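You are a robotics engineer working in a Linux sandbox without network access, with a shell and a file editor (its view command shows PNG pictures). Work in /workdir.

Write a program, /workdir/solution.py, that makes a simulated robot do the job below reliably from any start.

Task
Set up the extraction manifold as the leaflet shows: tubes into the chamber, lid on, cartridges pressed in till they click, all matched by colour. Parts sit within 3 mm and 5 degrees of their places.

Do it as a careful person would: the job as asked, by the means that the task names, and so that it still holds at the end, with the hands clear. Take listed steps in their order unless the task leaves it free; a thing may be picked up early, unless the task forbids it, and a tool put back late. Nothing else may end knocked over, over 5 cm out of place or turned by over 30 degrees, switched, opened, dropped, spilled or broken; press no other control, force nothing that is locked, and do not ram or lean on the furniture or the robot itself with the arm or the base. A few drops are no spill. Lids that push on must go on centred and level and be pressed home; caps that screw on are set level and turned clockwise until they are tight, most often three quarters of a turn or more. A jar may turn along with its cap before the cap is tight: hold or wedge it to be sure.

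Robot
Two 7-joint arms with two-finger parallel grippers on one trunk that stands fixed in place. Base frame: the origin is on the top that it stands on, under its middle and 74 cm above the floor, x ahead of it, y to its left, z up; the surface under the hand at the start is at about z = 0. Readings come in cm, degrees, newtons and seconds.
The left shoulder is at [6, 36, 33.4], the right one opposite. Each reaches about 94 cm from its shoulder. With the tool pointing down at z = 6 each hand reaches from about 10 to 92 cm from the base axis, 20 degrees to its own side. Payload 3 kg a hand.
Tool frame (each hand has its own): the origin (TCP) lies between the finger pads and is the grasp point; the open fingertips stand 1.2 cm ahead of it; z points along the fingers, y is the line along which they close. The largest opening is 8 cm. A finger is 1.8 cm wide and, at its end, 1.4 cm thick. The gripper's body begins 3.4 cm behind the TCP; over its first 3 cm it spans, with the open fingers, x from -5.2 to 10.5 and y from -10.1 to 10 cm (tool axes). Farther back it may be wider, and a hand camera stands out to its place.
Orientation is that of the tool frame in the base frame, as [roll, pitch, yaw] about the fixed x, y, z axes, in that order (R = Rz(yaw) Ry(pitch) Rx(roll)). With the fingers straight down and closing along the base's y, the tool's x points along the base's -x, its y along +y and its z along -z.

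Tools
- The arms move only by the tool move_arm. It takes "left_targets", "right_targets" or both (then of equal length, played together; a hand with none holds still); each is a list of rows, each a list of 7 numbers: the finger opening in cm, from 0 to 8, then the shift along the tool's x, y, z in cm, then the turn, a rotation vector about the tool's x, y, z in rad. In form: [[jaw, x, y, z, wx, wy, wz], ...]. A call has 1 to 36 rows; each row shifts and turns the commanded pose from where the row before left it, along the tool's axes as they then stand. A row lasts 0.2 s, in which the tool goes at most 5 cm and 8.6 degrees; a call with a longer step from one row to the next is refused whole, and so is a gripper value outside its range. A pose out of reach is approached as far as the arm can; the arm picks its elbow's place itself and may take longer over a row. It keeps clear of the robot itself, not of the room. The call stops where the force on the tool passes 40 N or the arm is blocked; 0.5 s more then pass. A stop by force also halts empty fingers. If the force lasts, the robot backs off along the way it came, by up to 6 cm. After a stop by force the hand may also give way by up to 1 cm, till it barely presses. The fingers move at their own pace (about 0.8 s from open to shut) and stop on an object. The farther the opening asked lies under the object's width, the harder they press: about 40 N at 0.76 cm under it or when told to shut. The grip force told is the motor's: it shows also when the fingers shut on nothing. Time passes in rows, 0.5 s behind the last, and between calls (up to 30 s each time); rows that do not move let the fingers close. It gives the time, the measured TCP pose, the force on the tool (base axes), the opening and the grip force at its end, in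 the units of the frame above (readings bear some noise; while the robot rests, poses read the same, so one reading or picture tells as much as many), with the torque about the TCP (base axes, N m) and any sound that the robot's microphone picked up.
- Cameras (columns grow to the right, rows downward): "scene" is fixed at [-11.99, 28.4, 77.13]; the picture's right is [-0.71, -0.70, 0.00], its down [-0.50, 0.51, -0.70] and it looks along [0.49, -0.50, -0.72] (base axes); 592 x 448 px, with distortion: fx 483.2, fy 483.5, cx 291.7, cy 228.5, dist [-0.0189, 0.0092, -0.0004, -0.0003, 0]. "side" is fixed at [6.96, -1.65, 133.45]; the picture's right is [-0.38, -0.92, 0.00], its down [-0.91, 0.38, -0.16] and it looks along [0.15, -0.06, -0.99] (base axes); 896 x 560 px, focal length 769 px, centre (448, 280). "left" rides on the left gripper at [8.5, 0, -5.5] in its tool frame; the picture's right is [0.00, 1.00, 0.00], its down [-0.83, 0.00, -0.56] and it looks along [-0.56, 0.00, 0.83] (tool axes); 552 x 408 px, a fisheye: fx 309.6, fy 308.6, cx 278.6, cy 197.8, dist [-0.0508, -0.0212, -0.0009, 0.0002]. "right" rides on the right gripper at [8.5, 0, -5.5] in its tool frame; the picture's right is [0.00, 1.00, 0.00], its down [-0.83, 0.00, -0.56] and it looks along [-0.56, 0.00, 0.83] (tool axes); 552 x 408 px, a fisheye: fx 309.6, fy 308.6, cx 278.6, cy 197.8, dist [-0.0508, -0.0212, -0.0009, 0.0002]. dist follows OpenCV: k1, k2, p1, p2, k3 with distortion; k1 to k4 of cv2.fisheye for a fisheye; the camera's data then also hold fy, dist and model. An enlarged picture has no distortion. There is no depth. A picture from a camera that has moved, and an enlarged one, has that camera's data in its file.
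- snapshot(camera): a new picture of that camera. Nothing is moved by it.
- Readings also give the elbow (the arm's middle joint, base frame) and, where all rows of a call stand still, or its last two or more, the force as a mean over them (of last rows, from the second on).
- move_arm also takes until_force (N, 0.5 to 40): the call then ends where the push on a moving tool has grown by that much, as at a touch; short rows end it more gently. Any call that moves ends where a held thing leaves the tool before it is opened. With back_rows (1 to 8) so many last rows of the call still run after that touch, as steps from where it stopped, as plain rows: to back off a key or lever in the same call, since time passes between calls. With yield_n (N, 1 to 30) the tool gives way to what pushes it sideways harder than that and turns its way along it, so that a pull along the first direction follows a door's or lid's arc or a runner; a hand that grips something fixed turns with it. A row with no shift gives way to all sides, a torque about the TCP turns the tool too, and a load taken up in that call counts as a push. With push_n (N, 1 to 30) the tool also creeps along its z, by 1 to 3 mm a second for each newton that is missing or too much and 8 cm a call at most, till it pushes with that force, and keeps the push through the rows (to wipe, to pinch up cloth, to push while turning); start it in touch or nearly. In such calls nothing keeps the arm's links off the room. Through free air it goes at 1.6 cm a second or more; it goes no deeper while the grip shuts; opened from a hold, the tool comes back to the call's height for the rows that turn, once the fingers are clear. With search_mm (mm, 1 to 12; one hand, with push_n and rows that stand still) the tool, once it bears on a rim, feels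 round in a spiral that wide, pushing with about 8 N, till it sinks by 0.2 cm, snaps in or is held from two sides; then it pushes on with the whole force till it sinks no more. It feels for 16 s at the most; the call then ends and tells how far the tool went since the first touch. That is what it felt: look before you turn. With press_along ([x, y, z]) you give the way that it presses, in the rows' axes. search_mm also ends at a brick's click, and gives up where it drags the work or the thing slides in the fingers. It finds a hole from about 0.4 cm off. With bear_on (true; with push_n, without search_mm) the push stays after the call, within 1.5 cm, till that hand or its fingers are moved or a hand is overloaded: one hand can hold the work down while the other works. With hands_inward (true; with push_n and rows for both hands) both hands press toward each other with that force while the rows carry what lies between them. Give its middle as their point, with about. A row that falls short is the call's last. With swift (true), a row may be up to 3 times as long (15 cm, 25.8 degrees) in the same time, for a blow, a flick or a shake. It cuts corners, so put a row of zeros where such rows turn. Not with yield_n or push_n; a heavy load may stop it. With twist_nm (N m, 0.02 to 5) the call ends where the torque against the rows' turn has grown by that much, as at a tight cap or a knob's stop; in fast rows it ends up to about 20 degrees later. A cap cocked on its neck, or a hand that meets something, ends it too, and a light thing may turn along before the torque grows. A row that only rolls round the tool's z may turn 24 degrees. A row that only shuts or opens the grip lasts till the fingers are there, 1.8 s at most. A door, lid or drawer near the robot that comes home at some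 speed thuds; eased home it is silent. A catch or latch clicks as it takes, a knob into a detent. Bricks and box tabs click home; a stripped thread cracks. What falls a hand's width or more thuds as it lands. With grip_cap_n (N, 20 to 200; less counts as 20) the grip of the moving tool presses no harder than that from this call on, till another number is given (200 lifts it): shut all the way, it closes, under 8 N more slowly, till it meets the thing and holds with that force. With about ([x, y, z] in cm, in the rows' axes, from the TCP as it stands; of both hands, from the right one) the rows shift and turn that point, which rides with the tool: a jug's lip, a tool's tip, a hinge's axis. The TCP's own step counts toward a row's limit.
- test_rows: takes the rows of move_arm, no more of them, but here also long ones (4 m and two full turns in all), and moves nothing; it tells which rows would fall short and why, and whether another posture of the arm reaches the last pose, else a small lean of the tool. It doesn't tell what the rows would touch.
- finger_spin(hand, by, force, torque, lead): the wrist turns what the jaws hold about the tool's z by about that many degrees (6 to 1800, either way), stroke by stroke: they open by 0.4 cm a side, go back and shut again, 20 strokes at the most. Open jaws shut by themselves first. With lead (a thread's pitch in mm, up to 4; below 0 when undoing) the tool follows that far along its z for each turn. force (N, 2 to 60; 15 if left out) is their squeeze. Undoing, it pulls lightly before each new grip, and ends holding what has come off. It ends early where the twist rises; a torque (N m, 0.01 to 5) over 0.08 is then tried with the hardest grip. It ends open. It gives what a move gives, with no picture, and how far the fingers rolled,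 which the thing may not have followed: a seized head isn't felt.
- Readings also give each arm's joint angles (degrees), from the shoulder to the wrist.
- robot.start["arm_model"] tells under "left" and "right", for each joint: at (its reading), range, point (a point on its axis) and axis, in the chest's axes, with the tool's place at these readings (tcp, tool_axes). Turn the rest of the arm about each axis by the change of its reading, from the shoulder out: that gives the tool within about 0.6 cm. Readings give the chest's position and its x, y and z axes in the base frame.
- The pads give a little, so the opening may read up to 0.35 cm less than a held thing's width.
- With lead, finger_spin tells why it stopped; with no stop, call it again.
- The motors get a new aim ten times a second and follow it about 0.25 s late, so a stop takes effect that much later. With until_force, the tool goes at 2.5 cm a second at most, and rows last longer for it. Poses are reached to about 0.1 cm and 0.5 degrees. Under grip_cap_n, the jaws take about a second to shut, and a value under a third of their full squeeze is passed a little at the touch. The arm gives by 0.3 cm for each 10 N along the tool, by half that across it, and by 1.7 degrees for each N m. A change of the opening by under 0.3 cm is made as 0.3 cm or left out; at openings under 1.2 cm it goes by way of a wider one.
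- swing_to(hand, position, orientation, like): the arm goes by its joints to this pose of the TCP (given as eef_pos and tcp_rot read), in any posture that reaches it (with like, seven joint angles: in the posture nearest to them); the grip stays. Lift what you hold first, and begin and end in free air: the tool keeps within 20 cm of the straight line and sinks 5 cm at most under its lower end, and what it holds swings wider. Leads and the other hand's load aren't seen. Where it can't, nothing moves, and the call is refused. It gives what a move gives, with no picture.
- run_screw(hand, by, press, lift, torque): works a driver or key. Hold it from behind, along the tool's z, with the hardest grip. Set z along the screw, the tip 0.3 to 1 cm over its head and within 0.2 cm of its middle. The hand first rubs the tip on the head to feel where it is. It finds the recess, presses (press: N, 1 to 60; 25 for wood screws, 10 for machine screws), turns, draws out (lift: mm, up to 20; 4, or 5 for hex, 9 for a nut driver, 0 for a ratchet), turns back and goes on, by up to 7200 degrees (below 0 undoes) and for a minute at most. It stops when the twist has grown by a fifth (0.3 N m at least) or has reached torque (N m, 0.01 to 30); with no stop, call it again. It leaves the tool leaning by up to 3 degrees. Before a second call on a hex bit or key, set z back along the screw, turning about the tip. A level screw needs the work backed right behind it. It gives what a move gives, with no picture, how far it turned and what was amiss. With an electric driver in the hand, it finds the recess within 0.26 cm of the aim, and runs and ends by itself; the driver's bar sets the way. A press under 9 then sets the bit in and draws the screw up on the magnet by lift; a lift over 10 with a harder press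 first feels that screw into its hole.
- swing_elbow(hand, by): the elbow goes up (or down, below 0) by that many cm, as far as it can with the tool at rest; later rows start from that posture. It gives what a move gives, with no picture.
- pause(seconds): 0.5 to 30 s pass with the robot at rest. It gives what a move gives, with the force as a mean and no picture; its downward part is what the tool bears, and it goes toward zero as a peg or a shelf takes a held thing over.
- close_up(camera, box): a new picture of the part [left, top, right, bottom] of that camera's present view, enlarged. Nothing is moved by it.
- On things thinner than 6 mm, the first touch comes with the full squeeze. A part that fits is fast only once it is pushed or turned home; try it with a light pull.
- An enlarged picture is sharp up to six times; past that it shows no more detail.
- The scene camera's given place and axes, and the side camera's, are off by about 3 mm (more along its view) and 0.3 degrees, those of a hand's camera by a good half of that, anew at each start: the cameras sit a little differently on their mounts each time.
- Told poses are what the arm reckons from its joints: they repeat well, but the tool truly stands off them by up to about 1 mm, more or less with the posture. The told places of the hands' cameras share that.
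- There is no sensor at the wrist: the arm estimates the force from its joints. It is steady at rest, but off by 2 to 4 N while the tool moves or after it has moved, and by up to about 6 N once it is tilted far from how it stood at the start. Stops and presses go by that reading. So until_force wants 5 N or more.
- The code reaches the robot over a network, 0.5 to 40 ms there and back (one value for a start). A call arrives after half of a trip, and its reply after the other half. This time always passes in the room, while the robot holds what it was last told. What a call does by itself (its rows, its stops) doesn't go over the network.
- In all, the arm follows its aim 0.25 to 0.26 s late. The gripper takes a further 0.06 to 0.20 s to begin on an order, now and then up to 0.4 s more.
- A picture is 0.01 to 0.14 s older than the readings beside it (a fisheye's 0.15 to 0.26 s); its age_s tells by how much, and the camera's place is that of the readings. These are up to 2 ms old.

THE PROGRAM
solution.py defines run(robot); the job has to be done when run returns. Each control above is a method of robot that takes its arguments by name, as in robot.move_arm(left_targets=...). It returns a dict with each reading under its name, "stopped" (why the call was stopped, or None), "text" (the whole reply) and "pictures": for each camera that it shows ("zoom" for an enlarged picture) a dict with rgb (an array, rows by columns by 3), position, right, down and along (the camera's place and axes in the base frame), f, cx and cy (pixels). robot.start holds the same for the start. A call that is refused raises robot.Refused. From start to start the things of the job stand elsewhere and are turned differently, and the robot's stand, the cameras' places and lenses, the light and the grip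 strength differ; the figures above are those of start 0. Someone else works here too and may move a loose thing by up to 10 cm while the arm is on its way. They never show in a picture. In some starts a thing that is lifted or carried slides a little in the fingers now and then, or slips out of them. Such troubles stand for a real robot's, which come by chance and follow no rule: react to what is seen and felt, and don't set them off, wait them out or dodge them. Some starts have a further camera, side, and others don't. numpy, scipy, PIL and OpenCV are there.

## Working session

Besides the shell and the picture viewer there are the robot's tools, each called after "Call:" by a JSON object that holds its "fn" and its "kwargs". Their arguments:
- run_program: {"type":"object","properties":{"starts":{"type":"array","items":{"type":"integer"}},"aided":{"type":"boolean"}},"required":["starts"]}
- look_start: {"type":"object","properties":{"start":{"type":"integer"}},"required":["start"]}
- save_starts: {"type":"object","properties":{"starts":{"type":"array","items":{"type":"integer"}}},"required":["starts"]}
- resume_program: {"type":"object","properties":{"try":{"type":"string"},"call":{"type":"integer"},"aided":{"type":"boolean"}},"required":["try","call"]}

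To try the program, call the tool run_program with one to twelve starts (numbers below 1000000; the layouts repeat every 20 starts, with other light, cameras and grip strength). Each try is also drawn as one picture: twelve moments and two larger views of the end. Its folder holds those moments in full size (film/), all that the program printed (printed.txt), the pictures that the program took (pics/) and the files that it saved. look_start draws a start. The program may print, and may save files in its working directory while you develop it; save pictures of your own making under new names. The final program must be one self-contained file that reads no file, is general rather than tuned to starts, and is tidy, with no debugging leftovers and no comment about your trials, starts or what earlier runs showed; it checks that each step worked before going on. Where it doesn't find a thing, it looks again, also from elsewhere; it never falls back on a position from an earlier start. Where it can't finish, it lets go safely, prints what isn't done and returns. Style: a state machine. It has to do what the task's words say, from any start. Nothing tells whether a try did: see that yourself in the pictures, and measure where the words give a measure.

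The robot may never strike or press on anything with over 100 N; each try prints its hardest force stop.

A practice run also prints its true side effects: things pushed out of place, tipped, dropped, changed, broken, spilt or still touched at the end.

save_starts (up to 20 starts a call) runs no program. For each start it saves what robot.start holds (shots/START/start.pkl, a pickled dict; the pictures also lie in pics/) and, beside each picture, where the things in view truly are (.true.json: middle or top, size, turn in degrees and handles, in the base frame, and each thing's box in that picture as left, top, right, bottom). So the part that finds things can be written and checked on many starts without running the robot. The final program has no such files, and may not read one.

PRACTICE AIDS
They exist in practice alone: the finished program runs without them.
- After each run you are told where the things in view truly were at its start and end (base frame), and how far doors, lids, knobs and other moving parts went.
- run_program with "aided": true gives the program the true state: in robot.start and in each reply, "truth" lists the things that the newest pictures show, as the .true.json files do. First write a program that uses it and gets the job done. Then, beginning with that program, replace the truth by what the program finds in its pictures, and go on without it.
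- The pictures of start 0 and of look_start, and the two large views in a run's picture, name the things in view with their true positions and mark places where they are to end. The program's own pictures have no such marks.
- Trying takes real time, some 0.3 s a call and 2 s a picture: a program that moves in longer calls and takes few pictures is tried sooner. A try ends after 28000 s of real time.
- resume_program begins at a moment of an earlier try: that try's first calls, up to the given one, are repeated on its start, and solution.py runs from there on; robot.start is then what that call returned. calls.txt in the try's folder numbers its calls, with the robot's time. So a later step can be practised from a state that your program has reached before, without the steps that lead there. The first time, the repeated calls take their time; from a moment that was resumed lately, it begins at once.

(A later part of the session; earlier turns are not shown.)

View /workdir/runs/027_start8/film.png

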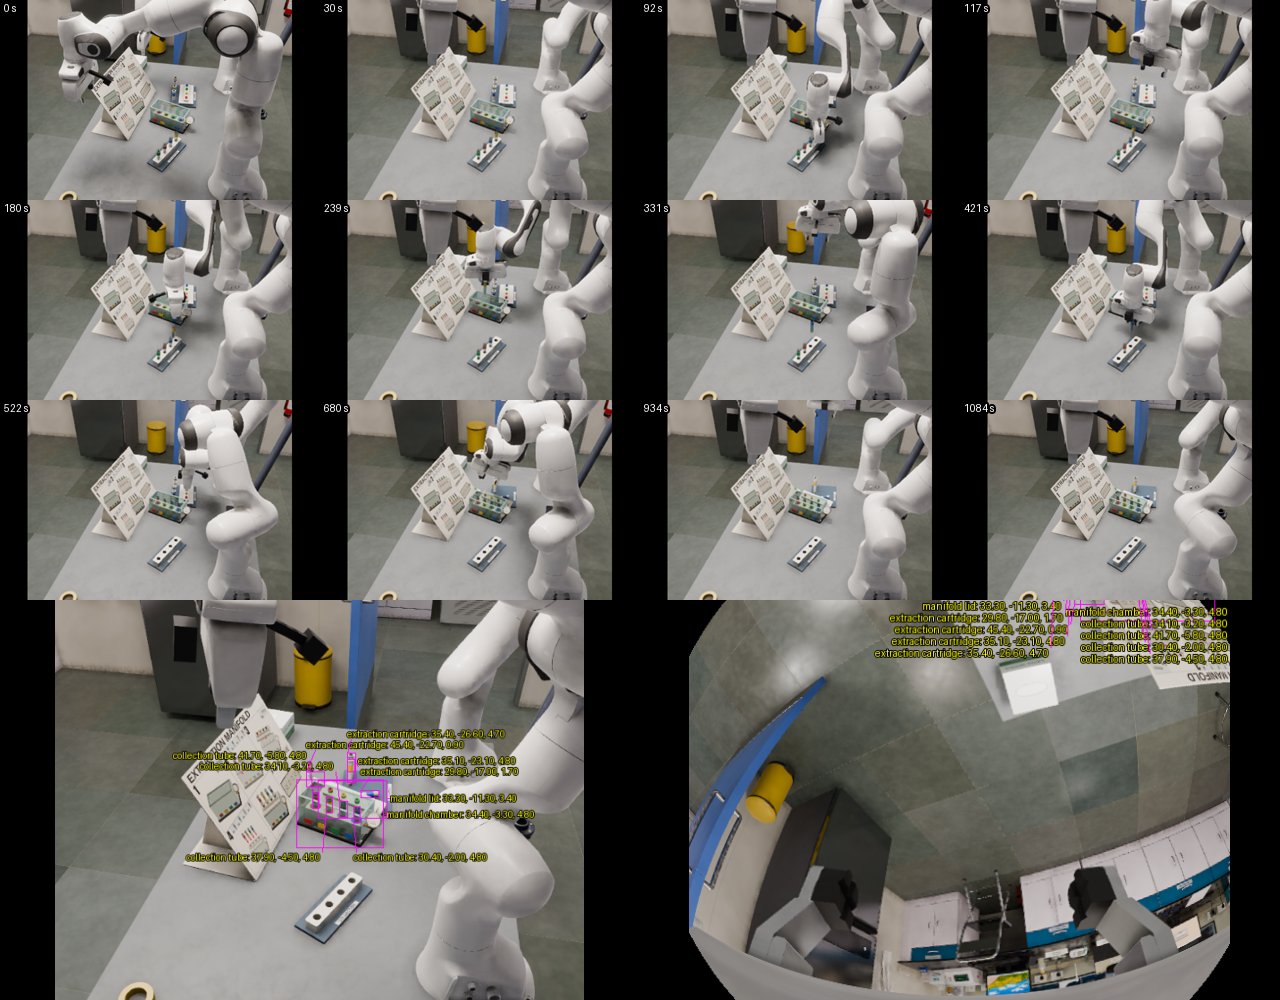

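```bash
cd /workdir && wc -l src/*.py dev/hooks.py && cat src/k_job.py
```

```text
   99 src/a_geometry.py
   82 src/b_arm.py
  100 src/c_solids.py
  189 src/d_pictures.py
  218 src/e_things.py
  142 src/f_search.py
  201 src/g_hands.py
  135 src/h_bench.py
  234 src/i_plans.py
  102 src/j_pilot.py
  345 src/k_job.py
   99 dev/hooks.py
 1946 total


# --------------------------------------------------------------------------- the job

State = enum.Enum('State', 'PREPARE SURVEY CHOOSE INSPECT FETCH SET_DOWN HAND_OVER ALIGN LOWER FEEL '
                           'PRESS LIFT_OFF LET_GO CHECK RECOVER GIVE_UP FINISH END')
SETBACKS_A_PART, SETBACKS_IN_ALL = 7, 24
SWINGS = sorted(itertools.product(range(-4, 5), (-1, 0, 1)), key=lambda a: np.hypot(a[0] / 1.8, a[1]))
PRESSES = (20, 1.0), (30, 1.5), (36, 3.0)


class Job:
    """The state machine. Each state is a method that gives the next state or raises Trouble."""

    def __init__(self, robot):
        readings = dict(robot.start)
        self.arms = [Arm(robot, hand, readings) for hand in ('right', 'left')]
        self.bench = Bench()
        self.planner = Planner(self.bench, self.arms)
        self.pilot = Pilot(self.bench, self.planner)
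        self.arm = self.part = self.pick = self.spin = None
        self.pictures, self.presses, self.in_doubt = [], [], True
        self.rounds = itertools.cycle(SURVEY_ROUNDS)
        self.setbacks, self.entries = collections.Counter(), collections.Counter()
        self.attempt = 0

    def run(self):
        state = State.PREPARE
        while state is not State.END:
            self.entries[state, self.part] += 1
            self.attempt = self.entries[state, self.part]
            try:
                state = getattr(self, state.name.lower())()
            except Exception as trouble:
                print(f'{state.name.lower()}: {trouble}')
                state = self.after_trouble(state, trouble)
        left = [part.name for part in self.bench.parts if part not in self.bench.done]
        print('Not done: ' + ', '.join(left) + '.' if left else 'The manifold is set up.')

    def after_trouble(self, state, trouble):
        if state in (State.GIVE_UP, State.FINISH):
            return State(state.value + 1)
        if isinstance(trouble, OutOfReach):
            self.planner.shun(trouble.arm, trouble.pose)
        self.in_doubt |= not isinstance(trouble, OutOfReach)
        self.setbacks[self.part] += 1
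        spent = sum(self.setbacks.values()) > SETBACKS_IN_ALL
        return State.GIVE_UP if spent or self.setbacks[self.part] > SETBACKS_A_PART else State.RECOVER

    @property
    def loaded(self):
        return next((arm for arm in self.arms if arm.part is not None), None)

    def prepare(self):
        """Both hands go up and out of the way."""
        for arm in self.arms:
            arm.follow([raised(arm.pose, max(0.0, 48 - arm.pose[2, 3]))])
        for arm in sorted(self.arms, key=lambda arm: -arm.side * arm.pose[1, 3]):
            self.pilot.park(arm)
        return State.SURVEY

    def survey(self):
        """Looks over the whole bench, and again from elsewhere while something is missing."""
        bench, loaded, pictures = self.bench, self.loaded, []
        for _ in SURVEY_ROUNDS:
            view = next(self.rounds)
            for arm in [loaded] if loaded else sorted(self.arms, key=lambda arm: arm.parked):
                pictures += self.pilot.overview(arm, *view)
            if bench.read(pictures, loaded and loaded.part):
                break
        else:
            bench.decoys.clear()
        if bench.lost:
            raise Trouble('the chamber is not found')
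        self.in_doubt = False
        return State.CHOOSE

    def choose(self):
        """Goes on with what is held, or plans the easiest part of the step that is due."""
        if self.loaded:
            self.arm = self.loaded
            if from_the_top(inv(self.arm.held)):
                return State.ALIGN
            return State.SET_DOWN if self.pick.regrip else State.HAND_OVER
        due = self.bench.due()
        if not due:
            return State.FINISH
        found = [part for part in due if part.pose is not None]
        for part in found:
            if self.bench.in_place(part):
                self.part = part
                return State.CHECK
        for group in ([part for part in found if part.pose[2, 2] > 0.8], found):
            self.pick = cheapest([self.planner.pick(part) for part in group])[1]
            if self.pick is not None:
                self.arm, self.part = self.pick.arm, self.pick.part
                return State.INSPECT
        self.part = due[0]
        raise Trouble(f'the {found[0].name} cannot be reached' if found
                      else f'the {due[0].name} is not found')

    def confirm(self, thing, pictures, within):
        """Measures a thing anew; it has to be about where it was."""
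        before = apply(thing.pose, thing.MIDDLE)
        if (not self.bench.locate(thing, pictures)
                or np.linalg.norm(apply(thing.pose, thing.MIDDLE) - before) > within):
            raise Unseen(f'the {thing.name} is not where it was')

    def inspect(self):
        """Measures the part from close by, and for a lying one also what lies round it."""
        bench, part = self.bench, self.part
        lying = not from_the_top(self.pick.grip)
        hover = self.planner.aloft(drawn_back(part.pose @ self.pick.grip, RUN_UP), hand_skin(8.0))
        self.pictures = self.pilot.two_views(self.arm, hover, apply(part.pose, part.skin),
                                             4.0 if lying else 1.5)
        if not bench.locate(part, self.pictures):
            if lying:
                bench.decoys[part].append(cylinder(4, 0, 3, *apply(part.pose, part.MIDDLE)[:2]))
            raise Trouble(f'the {part.name} is not where it was')
        if bench.in_place(part):
            return State.CHECK
        if lying:
            for thing in (bench.tray, *bench.due()):
                if thing is not part and thing.pose is not None:
                    bench.locate(thing, self.pictures)
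            self.pick = self.planner.pick(part)[1]
            if self.pick is None:
                raise Trouble(f'the {part.name} cannot be reached')
            self.arm = self.pick.arm
        return State.FETCH

    def fetch(self):
        """Comes down on the part, looks once more, takes it and lifts it."""
        arm, part, grip, opening, width, _ = self.pick
        start = raised(drawn_back(part.pose @ grip, RUN_UP), 1.0)
        self.pilot.travel(arm, self.planner.aloft(start, hand_skin(opening)), opening)
        arm.rehearse(start, drawn_back(part.pose @ grip, RUN_UP), part.pose @ grip)
        arm.creep(start)
        picture = arm.look(apply(part.pose, part.skin))
        self.confirm(part, [picture], 0.6)
        self.confirm(part, self.pictures + [picture], 0.6)
        tool = part.pose @ grip
        try:
            arm.creep(drawn_back(tool, RUN_UP), tool)
            arm.grasp(part, width)
        except Trouble:
            self.planner.shun(arm, tool)
            raise
        if isinstance(part, Cartridge) and self.bench.in_place(part, 1.0):
            self.presses = list(PRESSES)
            return State.PRESS
        arm.follow([raised(arm.pose, 3.0)], 0.6)
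        self.pilot.rise(arm)
        return State.CHOOSE

    def set_down(self):
        """Lays what is held on a clear part of the bench."""
        arm = self.loaded
        tool = self.planner.clear_spot(arm)
        if tool is None:
            raise Trouble(f'there is no room to put the {arm.part.name} down')
        self.pilot.travel(arm, self.planner.aloft(tool, arm.skin()))
        arm.creep(raised(tool, 1.2))
        arm.press(1.8, 5, 0.1)
        arm.release(min(8.0, arm.width + 1.4))
        arm.creep(raised(arm.pose, 3.0))
        if self.attempt > 4:
            raise Trouble(f'no good grip on the {self.part.name} is found')
        return State.CHOOSE

    def hand_over(self):
        """The other hand takes the rod from the top, as it has to be held to go in."""
        giver, taker, rod = self.arm, self.planner.other(self.arm), self.part
        grip = self.planner.receiving(taker, rod)[1]
        poses = None if grip is None else self.planner.meeting(giver, rod, giver.held, grip)[1]
        if poses is None or self.attempt % 3 == 0:
            return State.SET_DOWN
        giving, taking = poses
        grip = inv(giving @ giver.held) @ taking
        self.pilot.travel(giver, giving)
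        self.pilot.travel(taker, drawn_back(taking, STAND_OFF), rod.OPEN_TO_TAKE, alone=False)
        pictures = []
        for arm, other, back in ((giver, taker, None), (taker, giver, None), (taker, giver, 3.2)):
            if back is not None:
                self.measure_offered(rod, pictures, (0.3, 0.15, 0.3, 1, 4, 1))
                taker.creep(drawn_back(rod.pose @ grip, back))
            pictures.append(arm.look(apply(rod.pose, rod.skin)))
            pictures[-1].blockers += other.body()
        self.measure_offered(rod, pictures[1:], (0.15, 0.15, 0.15, 1, 1, 1))
        taker.creep(drawn_back(rod.pose @ grip, RUN_UP), rod.pose @ grip)
        taker.grasp(rod, rod.WIDTH)
        giver.release(rod.OPEN_TO_TAKE)
        giver.follow([drawn_back(giver.pose, STAND_OFF)], 1.0)
        return State.CHOOSE

    def measure_offered(self, rod, pictures, slack):
        pose, share, hits = fit(rod, rod.pose, pictures, slack, reach=0.7)
        if not rod.agrees(pose, share, hits, pictures):
            raise Trouble(f'the {rod.name} is not seen in the other hand')
        rod.pose = pose

    def aim(self, height):
        """The tool's pose that holds the part this high over its seat."""
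        seat = self.bench.seat(self.part)
        return raised(seat @ turn('z', self.spin) @ inv(self.arm.held), height)

    def sight(self, within):
        """Measures the held part and the manifold in one picture."""
        arm, part, base = self.arm, self.part, self.bench.base()
        picture = arm.look(np.vstack([apply(thing.pose, thing.skin) for thing in (part, base)]))
        arm.refit(picture)
        self.confirm(base, [picture], within)

    def align(self):
        """Carries the part to the manifold and lines it up just over its seat."""
        arm, part = self.arm, self.part
        self.spin = self.planner.placing(arm, part, arm.held)[1]
        if self.spin is None or self.attempt % 6 == 0:
            return State.SET_DOWN
        self.pilot.travel(arm, self.planner.aloft(self.aim(part.VANTAGE), arm.skin()))
        self.sight(1.0)
        arm.rehearse(self.aim(0))
        arm.creep(self.aim(arm.part.pose[2, 3] - self.bench.seat(part)[2, 3]), self.aim(part.POISE))
        for _ in range(3):
            if part is self.bench.lid:
                arm.refit(arm.look(apply(part.pose, part.skin)))
            else:
                self.sight(0.4)
            seat = self.bench.seat(part)
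            foot = apply(inv(seat) @ part.pose, part.FOOT)
            if np.hypot(*foot[:2]) < part.TOLERANCE and tilt_between(part.pose, seat) < part.SKEW:
                break
            arm.creep(self.aim(part.POISE + 0.3), self.aim(part.POISE))
        return State.FEEL if isinstance(part, Cartridge) else State.LOWER

    def height(self):
        return self.part.pose[2, 3] - self.bench.seat(self.part)[2, 3]

    def lower(self):
        """Lowers a tube or the lid until it touches, and pushes it down the rest of the way."""
        arm, part = self.arm, self.part
        if not arm.press(self.height() + 0.9, 6, 0.2)['stopped'] or self.height() > part.ENTERED:
            return State.LIFT_OFF
        if part is self.bench.lid or self.height() > 0.15:
            arm.press(self.height() + 1.2, part.PUSH, 0.1)
        return State.LET_GO if self.height() < part.SEATED else State.LIFT_OFF

    def tap(self, pose):
        """Sets the cartridge's tip down lightly under a pose; gives the height where it stops."""
        lifted = raised(self.arm.pose, 0.25)
        over = raised(pose, lifted[2, 3] - pose[2, 3])
        self.arm.follow([lifted, over, over], 0.5)
        self.arm.press(self.height() + 0.3, 10, 0.07)
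        return self.height()

    def feel(self):
        """Taps the rim of the port, then swings the tip about its middle till it sinks in."""
        arm, poised = self.arm, self.arm.pose
        arm.clicked, self.presses = False, list(PRESSES)
        rim = self.tap(poised @ shift(0, 0.42, 0))
        for pitch, roll in SWINGS if 0.62 < rim < 1.1 else ():
            sunk = rim - self.tap(poised @ turn('y', pitch) @ turn('x', roll))
            if arm.clicked or sunk > 0.15:
                return State.PRESS
            if sunk < -0.2:
                break
        return State.LET_GO if arm.clicked else State.LIFT_OFF

    def press(self):
        """Rights the cartridge about its tip and presses it, harder each time, till it clicks.

        A tip that has entered the port sticks there, and drawing it back would lift the lid.
        """
        arm, part, deep = self.arm, self.part, self.height() < 0.15
        if arm.clicked:
            return State.LET_GO
        with contextlib.suppress(Unseen):
            self.sight(0.4)
        port = apply(self.bench.seat(part), part.FOOT) + self.height() * UP
        if deep and np.linalg.norm(apply(part.pose, part.FOOT) - port) > 0.55:
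            return State.LIFT_OFF
        if not self.presses:
            return State.LET_GO if self.bench.in_place(part, 0.7) else State.LIFT_OFF
        tilt = np.cross(unit(part.pose[:3, 3] - port), UP)
        if np.linalg.norm(tilt) > 0.015 and 0.25 < self.height() < 0.75:
            arm.follow([shift(*port) @ twist(np.r_[0, 0, 0, tilt]) @ shift(*-port) @ arm.pose])
        force, further = self.presses.pop(0)
        arm.press(self.height() + further, force, 0.07)
        return State.PRESS

    def lift_off(self):
        """Lifts a part that has missed its seat, to line it up anew."""
        self.arm.follow([raised(self.arm.pose, 1.0 + max(0.0, -self.height()))], 0.5)
        if self.attempt % 3 == 0:
            raise Trouble(f'the {self.part.name} does not go in')
        return State.ALIGN

    def let_go(self):
        self.arm.release(self.part.OPEN_TO_LEAVE)
        self.bench.placed.add(self.part)
        self.arm.creep(raised(self.arm.pose, 3.5))
        return State.CHECK

    def check(self):
        """Looks whether the part sits in its place now that the hand has let go."""
        bench, part, base = self.bench, self.part, self.bench.base()
        view = self.planner.viewpoint(part)
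        if view is None:
            raise Trouble(f'the {part.name} cannot be looked at')
        points = np.vstack([apply(thing.pose, thing.skin) for thing in (part, base)])
        pictures = self.pilot.two_views(*view, points)
        if part is not bench.lid:
            self.confirm(base, pictures, 1.0)
        part.pose, share, hits = fit(part, bench.seat(part), pictures, (0.3, 0.3, 0.3, 3, 3, 1),
                                     bench.occluders(part))
        if not (part.agrees(part.pose, 1.2 * share, hits, pictures) and bench.in_place(part)):
            raise Trouble(f'the {part.name} does not sit in its place')
        bench.done.add(part)
        bench.put(part, part.pose if part is bench.lid else bench.seat(part))
        return State.CHOOSE

    def recover(self):
        """Draws the hands clear, so that the bench can be looked over again."""
        for arm in sorted(self.arms, key=lambda arm: arm.part is not None):
            if not arm.parked:
                if arm.part is None:
                    arm.follow([drawn_back(arm.pose, 3.5)], 1.0)
                self.pilot.park(arm)
        return State.SURVEY if self.in_doubt else State.CHOOSE

    def give_up(self):
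        self.recover()
        if self.loaded:
            self.set_down()
        return State.FINISH

    def finish(self):
        for arm in self.arms:
            if arm.part is None:
                self.pilot.park(arm)
        return State.END


def run(robot):
    Job(robot).run()
```

```bash
cd /workdir && cat src/j_pilot.py src/h_bench.py
```

```text
# --------------------------------------------------------------------------- travelling

SURVEY_WINDOW = [130, 0, 426, 290]
SURVEY_ROUNDS = [(34, 90), (24, 65), (41, 110)]


class Pilot:
    """Takes the hands from place to place, over the things on the bench."""

    def __init__(self, bench, planner):
        self.bench, self.planner = bench, planner

    def rise(self, arm):
        above = self.planner.aloft(arm.pose, arm.skin())
        if not arm.is_at(above, 0.5):
            arm.follow([above], 1.5)

    def sweep(self, arm, goal, posture):
        """Follows the straight line between two postures, raised wherever it is too low."""
        skin, change = arm.skin(), posture - arm.joints
        tall = self.bench.leaflet.body() + self.planner.other(arm).body()
        distance, angle = gap(arm.pose, goal)
        far = distance > 13 or angle > 20 or abs(change[6]) > 90
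        count = int(np.abs(change).max() / 6) + 2 if far else 2
        path = []
        for pose in arm.kinematics.chain(arm.joints + np.linspace(0 * change, change, count))[0][1:-1]:
            pose = self.planner.aloft(pose, skin)
            lifts = (z for z in range(25) if clearance(apply(raised(pose, z), skin), tall) > 1)
            path.append(raised(pose, next(lifts, 0)))
        for poses in (path + [goal], [goal]):
            if arm.follow(poses, 4.0 if arm.part is None else 3.0)['stopped']:
                raise Trouble(f'the {arm.hand} arm was stopped on its way')
            if arm.is_at(goal):
                break
        sag = arm.kinematics.chain(posture)[1][2] - arm.kinematics.chain(arm.joints)[1][2]
        if sag > 6:
            with contextlib.suppress(Refusal):
                arm.call('swing_elbow', hand=arm.hand, by=float(sag))

    def park(self, arm):
        if not arm.parked:
            self.rise(arm)
            rest = arm.kinematics.chain(RESTING)[0]
            self.sweep(arm, rest, RESTING)
            if np.abs(arm.joints - RESTING).max() > 30 and arm.pose[2, 3] > 45:
                with contextlib.suppress(Refusal):
                    arm.swing(rest, RESTING)
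            arm.parked = True

    def travel(self, arm, goal, opening=None, alone=True, within=0.4):
        """Takes a hand to a pose in free air, with the other out of the way unless it is needed."""
        if alone:
            self.park(self.planner.other(arm))
        self.rise(arm)
        if opening is not None and arm.part is None:
            arm.opening = opening
        posture = arm.kinematics.solve(goal, arm.joints)[0]
        if posture is not None:
            self.sweep(arm, goal, posture)
            if not arm.is_at(goal, within):
                arm.follow([goal])
            if not arm.is_at(goal, within) and alone:
                arm.follow([raised(arm.pose, 10)])
                with contextlib.suppress(Refusal):
                    arm.swing(raised(goal, 10), posture)
                    arm.follow([goal])
        if not arm.is_at(goal, within):
            raise OutOfReach(arm, goal)

    def two_views(self, arm, hover, points, margin=1.0):
        """Pictures of the points from both sides of a pose."""
        pictures, skin = [], hand_skin(8.0)
        for side in (1, -1):
            steps = [self.planner.aloft(hover @ shift(0, side * y, -2), skin) for y in (5, 3, 1)]
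            free = (pose for pose in steps if arm.kinematics.solve(pose)[1] < 4
                    and clearance(apply(pose, skin), FIXTURES + self.bench.leaflet.body()) > 1)
            try:
                self.travel(arm, next(free, hover), 8.0, within=5.0)
            except OutOfReach:
                self.travel(arm, hover, 8.0, within=3.0)
            pictures.append(arm.look(points, margin))
        return pictures

    def overview(self, arm, x, yaw):
        """Pictures of the bench from a row of places across it."""
        shots = []
        for y in (46, 26, 6, -14):
            pose = pointing_down((x, arm.side * y, 38), -arm.side * yaw)
            if arm.kinematics.solve(pose)[1] < 3:
                self.travel(arm, pose, 8.0, within=3.0)
                if not arm.calibrated and arm.part is None:
                    arm.calibrate()
                shots.append((arm.zoom(SURVEY_WINDOW), arm.pose))
        if arm.gains is None:
            pixels = np.vstack([data['rgb'].reshape(-1, 3)[::7] for data, _ in shots])
            arm.gains = 140 / np.median(pixels, 0)
        pictures = [arm.develop(*shot) for shot in shots]
        for picture, (_, tool) in zip(pictures, shots if arm.part is not None else ()):
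            picture.blockers += placed(arm.part.solids, tool @ arm.held)
        return pictures


# --------------------------------------------------------------------------- the bench

FIXTURES = [box((-20, 120), (-100, 100), (-10, 0)), box((-5, 8), (-5, 5), (0, 70)),
            cylinder(11.7, 0, 40, 6, 36), cylinder(11.7, 0, 40, 6, -36)]


class Bench:
    """What is known of the things on the bench."""

    def __init__(self):
        self.chamber, self.lid = Chamber('chamber'), Lid('lid')
        self.leaflet = Leaflet('leaflet')
        self.tubes = [Tube(f'{colour} tube', colour) for colour in COLOURS]
        self.cartridges = [Cartridge(f'{colour} cartridge', colour) for colour in COLOURS]
        self.tray, self.holder = Tray('tray'), Holder('tube holder')
        self.parts = [*self.tubes, self.lid, *self.cartridges]
        self.things = [self.chamber, self.leaflet, self.tray, self.holder, *self.parts]
        self.placed, self.done = set(), set()
        self.decoys = collections.defaultdict(list)
        self.lost = True

    def due(self):
        """The parts of the first step that is not finished."""
        for step in (self.tubes, [self.lid], self.cartridges):
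            if left := [part for part in step if part not in self.done]:
                return left
        return []

    def base(self):
        """What shows where the manifold stands."""
        return self.lid if self.lid in self.done else self.chamber

    def seat(self, part):
        """Where a part belongs."""
        if part is self.lid:
            return self.chamber.pose @ shift(0, 0, part.SEAT)
        base = self.lid if part in self.cartridges else self.chamber
        return base.pose @ shift(PLACES[part.colour], 0, part.SEAT)

    def in_place(self, part, within=0.35):
        """Whether a part is at its seat; a cartridge is judged by its tip, which snaps in."""
        seat = self.seat(part)
        point, tilt = (part.FOOT, 20) if isinstance(part, Cartridge) else (part.MIDDLE, 6)
        distance = np.linalg.norm(apply(part.pose, point) - apply(seat, point))
        return distance < within and tilt_between(part.pose, seat) < tilt

    def obstacles(self, *but):
        return FIXTURES + [s for thing in self.things if thing not in but for s in thing.body()]

    def occluders(self, thing):
        return [s for other in self.things if other.opaque and other is not thing
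                for s in other.body()]

    def deck(self):
        """The height of the tallest loose thing, wherever it may stand by now."""
        if self.placed & set(self.cartridges):
            return Lid.SEAT + Cartridge.SEAT
        return Lid.SEAT + Lid.PORT if self.lid in self.placed else Chamber.RIM

    def guesses(self, thing, pictures):
        screen = self.leaflet.body()
        if thing is self.chamber:
            heights = thing.RACK, Tube.SEAT + Tube.MIDDLE[2]
            return [pose for z in heights for pose in row_guesses(pictures, 0, z, screen)]
        if thing is self.lid:
            levels = [(z, 3.3) for z in (0, Board.TOP, 2.0, thing.SEAT, thing.SEAT + 0.6)]
            if thing in self.done:
                levels = [(thing.SEAT, 3.3), (thing.SEAT, Cartridge.SEAT + Cartridge.MIDDLE[2])]
            return [pose for level in levels for pose in row_guesses(pictures, *level, screen)]
        if isinstance(thing, Board):
            return board_guesses(pictures, thing, self.tray.body() if thing is self.holder else [])
        return rod_guesses(pictures, thing, screen + self.look_alikes(thing))

    def look_alikes(self, rod):
        """Solids round whatever else bears the colour of this tube or cartridge."""
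        twin = self.cartridges[COLOURS.index(rod.colour)]
        likes = [(self.lid, cylinder(1.0, 2.3, 3.9, PLACES[rod.colour])),
                 (self.chamber, box((-9.3, 9.3), (-4.3, 4.3), (0, Chamber.RIM))),
                 (twin, cylinder(1.1, -4, -0.8))]
        return self.decoys[rod] + [solid.moved(thing.pose) for thing, solid in likes
                                   if thing is not rod and thing.pose is not None]

    def locate(self, thing, pictures):
        """Measures a thing where it was last; tells whether it is still there."""
        pose = best_fit(thing, [thing.pose], pictures, self.occluders(thing), doubt=thing.doubt)
        if pose is None:
            thing.doubt /= 2
        return self.put(thing, pose)

    def search(self, thing, pictures):
        """Looks for a thing anywhere in the pictures; tells whether it is found."""
        guesses = [*self.guesses(thing, pictures)] + ([] if thing.pose is None else [thing.pose])
        taken = self.look_alikes(thing) if isinstance(thing, Rod) else []
        pose = best_fit(thing, guesses, pictures, self.occluders(thing), taken)
        if pose is None and taken and thing in self.due() and self.base().pose is not None:
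            holes = [self.base().pose @ shift(x, 0, thing.SEAT + 0.2) for x in PLACES.values()]
            pose = best_fit(thing, holes, pictures, self.occluders(thing))
        return self.put(thing, pose)

    def sunk(self, points):
        """How deep points seem to lie in the bench or in a board."""
        ground = np.zeros(len(points))
        for board in (self.tray, self.holder):
            if board.pose is not None:
                beyond = np.abs(apply(inv(board.pose), points)[:, :2]) - board.HALF
                ground[beyond.max(1) < -0.4] = board.TOP
        return (ground - points[:, 2]).max()

    def put(self, thing, pose):
        """Notes a thing's pose, if there is one; what is already assembled goes with it."""
        if pose is None:
            return False
        if isinstance(thing, Rod) and pose[2, 2] < 0.7:
            pose = raised(pose, np.clip(self.sunk(apply(pose, thing.skin)), 0, 0.35))
        thing.pose = pose
        if thing is self.base():
            self.chamber.pose = pose if thing is self.chamber else flat(*pose[:2, 3], 0, yaw_of(pose))
            for part in self.done - {self.lid}:
                part.pose = self.seat(part)
        return True

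    def read(self, pictures, held=None):
        """Finds everything afresh; tells whether the manifold and all that is due are found."""
        find_leaflet(self.leaflet, pictures)
        things = [self.lid, self.chamber, *self.cartridges, self.tray, self.holder, *self.tubes]
        loose = set(things) - self.done - {self.chamber, held}
        for thing in loose:
            thing.pose = None
        found = [thing for thing in things
                 if (thing in loose or thing is self.base()) and self.search(thing, pictures)]
        self.lost = self.base() not in found
        wanted = [] if held else [self.leaflet, *self.due()]
        return not self.lost and all(thing.pose is not None for thing in wanted)
```

```bash
cd /workdir && cat src/g_hands.py src/i_plans.py
```

```text
# --------------------------------------------------------------------------- the hands

class Trouble(Exception):
    """A step did not go as it should."""


class Refusal(Trouble):
    """The robot did not accept a call."""


class Unseen(Trouble):
    """A picture does not show a thing where it should be."""


class OutOfReach(Trouble):
    """An arm does not get to a pose, and nothing has been disturbed."""

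    def __init__(self, arm, pose):
        super().__init__(f'the {arm.hand} hand does not get where it is needed')
        self.arm, self.pose = arm, pose


class Arm:
    """One arm with its gripper and camera, and the part that it carries."""

    def __init__(self, robot, hand, readings):
        self.robot, self.hand, self.readings = robot, hand, readings
        self.kinematics = Kinematics(robot.start, hand)
        self.side = self.kinematics.side
        self.lens = robot.start['pictures'][hand]
        camera = shift(*self.lens['position'])
        camera[:3, :3] = np.transpose([self.lens[axis] for axis in ('right', 'down', 'along')])
        self.mount = inv(self.pose) @ camera
        self.gains = None
        self.opening, self.gripped = 8.0, 0.0
        self.part = self.held = self.taken = None
        self.parked = self.still = self.calibrated = self.clicked = False

    @property
    def pose(self):
        pose = shift(*self.readings[self.hand + '_eef_pos'])
        angles = self.readings[self.hand + '_tcp_rot']
        pose[:3, :3] = Rotation.from_euler('xyz', angles, degrees=True).as_matrix()
        return pose

    @property
    def joints(self):
        return np.array(self.readings[self.hand + '_joint angles'])

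    @property
    def width(self):
        return self.readings[self.hand + '_grip_width']

    def body(self):
        return placed(PALM + finger_solids(self.width), self.pose)

    def skin(self):
        """Points all over the hand and its part, in the tool's frame."""
        skin = hand_skin(self.width)
        return skin if self.part is None else np.vstack([skin, apply(self.held, self.part.skin)])

    def call(self, control, **arguments):
        try:
            reply = getattr(self.robot, control)(**arguments)
        except self.robot.Refused as refusal:
            raise Refusal(f'the {self.hand} arm refused a move: {refusal}')
        self.readings.update(reply)
        self.still = control == 'pause'
        self.clicked |= any(sound in str(reply.get('heard')) for sound in ('snap', 'click'))
        if self.part is not None:
            part = self.part
            part.pose = self.pose @ self.held
            if self.width < self.gripped - 0.7:
                self.part = part.pose = None
                raise Trouble(f'the {part.name} slipped out of the fingers')
        return reply

    def rows(self, poses, pace):
        rows, at = [], self.pose
        for goal in poses:
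            distance, angle = gap(at, goal)
            count = int(np.ceil(max(distance / pace, angle / 8, 1)))
            stops = [blend(at, goal, i / count) for i in range(count + 1)]
            rows += [[self.opening, *step_between(a, b).tolist()] for a, b in zip(stops, stops[1:])]
            at = goal
        return rows

    def follow(self, poses, pace=4.0, **limits):
        """Goes through the poses by 'pace' cm a row; gives the last reply."""
        rows = self.rows(poses, pace)
        self.parked = False
        for first in range(0, len(rows), 36):
            reply = self.call('move_arm', **{self.hand + '_targets': rows[first:first + 36]},
                              **limits)
            if reply['stopped']:
                break
        return reply

    def swing(self, pose, posture):
        angles = Rotation.from_matrix(pose[:3, :3]).as_euler('xyz', degrees=True)
        self.call('swing_to', hand=self.hand, position=pose[:3, 3].tolist(),
                  orientation=angles.tolist(), like=posture.tolist())

    def is_at(self, pose, within=0.4):
        distance, angle = gap(self.pose, pose)
        return distance < within and angle < 7 * within

    def rehearse(self, *poses):
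        rows = self.rows(poses, 3.0)[:36]
        if 'fall short' in self.robot.test_rows(**{self.hand + '_targets': rows})['text']:
            raise OutOfReach(self, poses[-1])

    def creep(self, *poses):
        """Goes slowly through poses near things, and backs off from any touch."""
        start = self.pose
        if self.follow(poses, 0.5, until_force=9)['stopped'] and not self.is_at(poses[-1], 0.3):
            gone = gap(start, self.pose)[0]
            self.follow([blend(self.pose, start, min(1.0, 1.5 / (gone + 0.01)))], 1.0)
            raise Trouble(f'the {self.hand} hand touched something on its way')
        if not self.is_at(poses[-1]):
            raise Trouble(f'the {self.hand} hand fell short')

    def press(self, depth, force, pace):
        """Goes straight down until the push has grown by the force; gives the reply."""
        goal = raised(self.pose, -depth)
        reply = self.follow([goal], pace, until_force=force)
        give = self.pose[2, 3] - goal[2, 3]
        if not reply['stopped'] and give > 0.15:
            self.follow([raised(self.pose, give)], 0.5)
        return reply

    def set_fingers(self, opening, **limits):
        self.opening = opening
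        self.follow([self.pose], **limits)

    def grasp(self, part, width):
        """Shuts the fingers, softly at first; they have to stop at the part's width."""
        opening = self.opening
        for squeeze in (20, 200):
            self.set_fingers(0.0, grip_cap_n=squeeze)
        if abs(self.width - width) > 0.35:
            self.set_fingers(opening)
            raise Trouble(f'the fingers missed the {part.name}')
        held = inv(self.pose) @ part.pose
        self.held = self.taken = part.centred(held) if width == part.WIDTH else held
        self.part, self.gripped, self.clicked = part, self.width, False

    def release(self, opening):
        self.part = None
        self.set_fingers(opening)

    def window(self, points, margin):
        """The box in the fisheye picture that holds the points with a margin in cm."""
        local = apply(inv(self.pose @ self.mount), np.atleast_2d(points))
        off_axis = np.hypot(local[:, :1], local[:, 1:2]) + 1e-9
        angle = np.arctan2(off_axis, local[:, 2:])
        angle *= 1 + self.lens['dist'][0] * angle ** 2 + self.lens['dist'][1] * angle ** 4
        pixels = [self.lens['cx'], self.lens['cy']] + self.lens['f'] * angle * local[:, :2] / off_axis
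        border = self.lens['f'] * margin / np.linalg.norm(local, axis=1, keepdims=True)
        low = np.clip((pixels - border).min(0), [70, 0], [420, 320])
        high = np.clip((pixels + border).max(0), low + 60, [484, 384])
        return [int(v) for v in (*low, *high)]

    def zoom(self, window):
        if not self.still:
            self.call('pause', seconds=0.5)
        return self.robot.close_up(camera=self.hand, box=window)['pictures']['zoom']

    def develop(self, data, tool):
        return Picture(data, tool @ self.mount, self.gains, placed(finger_solids(self.width), tool))

    def look(self, points, margin=1.0):
        data = self.zoom(self.window(points, margin))
        return self.develop(data, self.pose)

    def calibrate(self):
        """Finds how the camera sits on its mount, from the sight of the open finger pads."""
        windows = [self.window(apply(self.pose, [0, y, 0.2]), 1.7) for y in (-4.4, 4.4)]
        pictures = [Picture(self.zoom(window), np.eye(4), 1) for window in windows]
        pose, share, _ = fit(Pads(self.mount), np.eye(4), pictures, [0.18] * 6)
        if share > 0.8:
            self.mount, self.calibrated = self.mount @ inv(pose), True

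    def refit(self, picture):
        """Measures how the part sits in the fingers: as it was taken, slid, or pivoted."""
        part, fits = self.part, []
        changes = [(0.08, np.eye(4), part.SNUG)]
        changes += [(0.0, shift(aside, 0, 0), part.SLID) for aside in (0, -0.7, 0.7)]
        changes += [(-0.05, turn('y', angle), part.SLID) for angle in part.PIVOTS]
        guesses = [(bonus, raised(self.pose @ change @ self.taken, slide), slack)
                   for bonus, change, slack in changes for slide in (0.6, 0, -0.5, -1.0)]
        for bonus, guess, slack in guesses + [(0.0, part.pose, part.SLID)]:
            pose, share, hits = fit(part, guess, [picture], slack, reach=0.45)
            if part.agrees(pose, 1.2 * share, hits, [picture]):
                fits.append((share + bonus, pose))
        if not fits:
            raise Unseen(f'the {part.name} is not seen in the fingers')
        part.pose = max(fits, key=lambda found: found[0])[1]
        self.held = inv(self.pose) @ part.pose


# --------------------------------------------------------------------------- planning

LEANS = (0, 10, -10, 20, -20, 30, -30, -40)
RUN_UP, HEADROOM, STAND_OFF = 2.5, 2.0, 6.0
REGRIP_COST = 7.0

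Pick = collections.namedtuple('Pick', 'arm part grip opening width regrip')


def cheapest(options, surcharge=lambda option: 0):
    """The cheapest of the (cost, option) pairs, once the options' surcharges are added."""
    best = np.inf, None
    for cost, option in sorted(options, key=lambda pair: pair[0]):
        if cost >= best[0]:
            break
        cost += surcharge(option)
        if cost < best[0]:
            best = cost, option
    return best


def crowding(skins, poses, solids):
    """A cost that grows as the skins, at these poses, come near to the solids."""
    rooms = {}
    for skin, pose in itertools.product(skins, poses):
        points = apply(pose, skin)
        for solid in near(solids, points, 1.0):
            rooms[solid] = min(rooms.get(solid, 1.0), solid.distance(points).min())
            if rooms[solid] < 0.05:
                return np.inf
    return sum(0.4 / room - 0.4 for room in rooms.values())


def leaning(lean):
    return (lean / 16) ** 2


def from_the_top(grip):
    return grip[2, 2] < -0.7


def lying_grips(rod):
    """Cost, grip, opening and width of the ways to take a lying rod from above."""
    above = np.degrees(np.arctan2(-rod.pose[2, 1], -rod.pose[2, 0]))
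    for roll, side, back in itertools.product(range(-30, 31, 10), (1, -1), (0.5, 0.65, 0.8)):
        spun = turn('z', above + roll + 90 - 90 * side)
        cost = leaning(roll) + 20 * (back - 0.5) ** 2
        for depth, tilt, opening in itertools.product(
                (1.2, 1.8, 2.4, 3.0, 3.7, 4.2, 4.8, 5.4, 5.9), (75, 90, 105), (2.8, 2.3)):
            grip = drawn_back(spun @ pointing_down((0, 0, -depth), 0, side * tilt), back)
            more = leaning(tilt - 90) / 2 + min(1.0, (depth - 4.6) ** 2 / 2) + 2 * (2.8 - opening)
            yield cost + more, grip, opening, rod.WIDTH
        endways = spun @ pointing_down((0, 0, -rod.LENGTH / 2), 0, side * 90) @ turn('z', 90)
        yield cost + 3, drawn_back(endways, back), 8.0, rod.LENGTH


class Planner:
    """Chooses which hand takes a part and how, and how it is handed over and put in."""

    def __init__(self, bench, arms):
        self.bench, self.arms = bench, arms
        self.shunned = []

    def shun(self, arm, tool):
        """Notes a pose that went badly, so that others are preferred."""
        self.shunned.append((arm, tool))

    def other(self, arm):
        return self.arms[1 - self.arms.index(arm)]

    def aloft(self, pose, skin):
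        """The pose raised so far that the skin passes over all loose things."""
        lowest = apply(pose, skin)[:, 2].min()
        return raised(pose, max(0.0, self.bench.deck() + HEADROOM - lowest))

    def strain(self, arm, tool, lift):
        """How awkward it is to reach a pose from that far above."""
        strain = 0.0
        for height in (0, lift / 2, lift):
            if strain < np.inf:
                strain = max(strain, arm.kinematics.solve(raised(tool, height))[1])
        for other, pose in self.shunned:
            if other is arm and np.hypot(*(pose - tool)[:2, 3]) < 3:
                strain += 1 + 1.5 * (tilt_between(pose, tool) < 6) + 3 * (gap(pose, tool)[1] < 20)
        return strain

    def taking(self, pick, obstacles):
        """The cost of bringing the hand to a part, shutting it and lifting."""
        tool = pick.part.pose @ pick.grip
        start = drawn_back(tool, RUN_UP)
        way_in = [tool, drawn_back(tool, RUN_UP / 2), *(raised(start, z) for z in (0, 3, 7))]
        cost = crowding([finger_skin(pick.opening), PALM_SKIN], way_in, obstacles)
        if cost < np.inf:
            cost += crowding([finger_skin(pick.width)], [tool, raised(tool, 2)], obstacles) / 3
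        if cost < np.inf:
            cost += self.strain(pick.arm, tool, self.bench.deck() + HEADROOM + 7 - tool[2, 3])
        return cost

    def placing(self, arm, part, held):
        """The cost of putting a held part in, and the best spin of it about its own axis."""
        seat = self.bench.seat(part)
        obstacles = self.bench.obstacles(part)
        lift = self.bench.deck() + HEADROOM - apply(seat, part.skin)[:, 2].min()

        def surcharge(spin):
            tool = seat @ turn('z', spin) @ inv(held)
            cost = crowding([finger_skin(part.OPEN_TO_LEAVE), PALM_SKIN],
                            [raised(tool, z) for z in (0, 1, 3)], obstacles)
            along_the_row = unit(tool[:2, 0]) @ seat[:2, 0]
            cost += 4 * along_the_row ** 4 * isinstance(part, Cartridge)
            return cost + self.strain(arm, tool, lift) if cost < np.inf else cost

        def detour(spin):
            return gap(arm.pose, seat @ turn('z', spin) @ inv(held))[1] / 200 * (arm.part is part)

        return cheapest([(detour(spin), spin) for spin in part.SPINS], surcharge)

    def direct(self, arm, part):
        """The best way for one hand to take a part from the top and put it in."""
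        best, obstacles = (np.inf, None), self.bench.obstacles(part)
        for lean in LEANS:
            for grip in part.top_grips(lean) if leaning(lean) < best[0] else ():
                cost = leaning(lean) + 0.3 * arm.parked + self.placing(arm, part, inv(grip))[0]
                picks = [(cost + more, Pick(arm, part, turn('z', spin) @ grip, opening, part.WIDTH,
                                            False))
                         for more, opening in ((0, part.OPEN_TO_TAKE), (5, part.OPEN_TO_LEAVE))
                         for spin in part.SPINS]
                picks = [pair for pair in picks if pair[0] < best[0]]
                best = cheapest([best, cheapest(picks, lambda pick: self.taking(pick, obstacles))])
        return best

    def receiving(self, arm, rod):
        """The cost and the grip with which a hand best takes a rod over and puts it in."""
        options = [(leaning(lean), grip) for lean in LEANS for grip in rod.top_grips(lean)]
        return cheapest(options, lambda grip: self.placing(arm, rod, inv(grip))[0])

    def meeting(self, giver, rod, held, grip):
        """The cost of handing a rod over, and the giver's and the taker's poses for it."""
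        taker = self.other(giver)
        giving_hand = PALM + finger_solids(rod.WIDTH)
        offsets = [held @ turn('z', spin) @ grip for spin in range(0, 360, 30)]
        offsets = [(crowding([finger_skin(rod.OPEN_TO_TAKE), finger_skin(rod.WIDTH), PALM_SKIN],
                             [offset, drawn_back(offset, RUN_UP)], giving_hand), offset)
                   for offset in offsets]
        if min(cost for cost, _ in offsets) == np.inf:
            return np.inf, None
        height, side = self.bench.deck() + HEADROOM + 7, np.sign(held[0, 2])
        options = []
        for x, y, yaw, slant in itertools.product((27, 35), (-9, 0, 9), (-30, 0, 30), (30, 45, 60)):
            giving = pointing_down((x, y, height), yaw + 90 * side * giver.side, -side * slant)
            options.append((self.openness(giver, giving), giving))
        meetings = []
        for cost, giving in sorted(options, key=lambda pair: pair[0])[:8]:
            cost, taking = cheapest([(cost + more, giving @ offset) for more, offset in offsets],
                                    lambda pose: self.openness(taker, pose))
            meetings.append((cost, (giving, taking)))
        return cheapest(meetings)

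    def openness(self, arm, tool):
        """The strain of working at a pose in free air; endless where things are near."""
        poses = tool, drawn_back(tool, STAND_OFF)
        strain = max(arm.kinematics.solve(pose)[1] for pose in poses)
        points = np.vstack([apply(pose, PALM_SKIN) for pose in poses])
        clear = strain < np.inf and clearance(points, self.bench.obstacles()) > HEADROOM
        return strain if clear else np.inf

    def lying(self, rod):
        """The best way to take a lying rod: to hand it over, or else to regrip it elsewhere."""
        obstacles = near(self.bench.obstacles(rod), rod.pose[None, :3, 3], 22)
        receiving = {arm: self.receiving(self.other(arm), rod) for arm in self.arms}

        @functools.cache
        def onward(arm, depth, tilt):
            cost, grip = receiving[arm]
            held = inv(drawn_back(pointing_down((0, 0, -depth), 0, tilt), 0.6))
            return cost + self.meeting(arm, rod, held, grip)[0] if cost < np.inf else cost

        def surcharge(pick):
            cost = self.taking(pick, obstacles)
            if cost == np.inf or pick.regrip:
                return cost
            mouth = inv(pick.grip)[:3, 2]
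            tilt = np.degrees(np.arctan2(-mouth[0], -mouth[2]))
            return cost + onward(pick.arm, round(-pick.grip[2, 3] * 2) / 2, round(tilt))

        options = []
        for (cost, grip, opening, width), arm in itertools.product(lying_grips(rod), self.arms):
            options.append((cost + REGRIP_COST, Pick(arm, rod, grip, opening, width, True)))
            if width == rod.WIDTH and grip[2, 3] < -3.3:
                options.append((cost, Pick(arm, rod, grip, opening, width, False)))
        return cheapest(options, surcharge)

    def pick(self, part):
        """The cost of the best way to fetch a part, and that way."""
        if part.pose[2, 2] > 0.8:
            return cheapest([self.direct(arm, part) for arm in self.arms])
        return self.lying(part) if isinstance(part, Rod) else (np.inf, None)

    def viewpoint(self, part):
        """A hand and a pose from which a part's seat is seen well, across the row."""
        seat, skin = self.bench.seat(part), hand_skin(8.0)
        options = []
        for arm, side, off in itertools.product(self.arms, (90, -90), (0, 20, -20, 40, -40)):
            pose = self.aloft(pointing_down(seat[:3, 3], yaw_of(seat) + side + off), skin)
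            cost = leaning(off / 2) + 3 * arm.parked + gap(arm.pose, pose)[1] / 120
            cost += crowding([skin], [pose], self.bench.leaflet.body())
            options.append((cost + arm.kinematics.solve(pose)[1], (arm, pose)))
        return cheapest(options)[1]

    def clear_spot(self, arm):
        """A tool pose at which the held part touches the bench, with room to take it anew."""
        attitude, skin = np.eye(4), arm.skin()
        if from_the_top(inv(arm.held)):
            attitude[:3, :3] = arm.held[:3, :3].T
        else:
            attitude[:3, :3] = Rotation.align_vectors(
                [[1, 0, 0], UP], [arm.held[:3, 2], -UP], [1000, 1])[0].as_matrix()
            anew = pointing_down(apply(attitude @ arm.held, [0, 0, -4.6]) + 0.6 * UP)
            skin = np.vstack([skin, apply(inv(attitude) @ anew, hand_skin(arm.part.OPEN_TO_TAKE))])
        height = -apply(attitude, arm.skin())[:, 2].min()
        obstacles = self.bench.obstacles(arm.part)[1:]
        places = np.array(list(itertools.product(range(18, 43, 2), range(-42, 43, 2))))
        order = np.argsort(np.linalg.norm(places - arm.pose[:2, 3], axis=1) + abs(places[:, 1]) / 2)
        for room in (2.0, 1.0):
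            for x, y in places[order]:
                if clearance(np.array([x, y, 0.5]), obstacles, 5) < room + 1.5:
                    continue
                for tool in (flat(x, y, height, yaw) @ attitude for yaw in range(0, 360, 30)):
                    if (clearance(apply(tool, skin), obstacles) > room
                            and self.strain(arm, tool, self.bench.deck() + HEADROOM) < 2):
                        return tool
        return None
```

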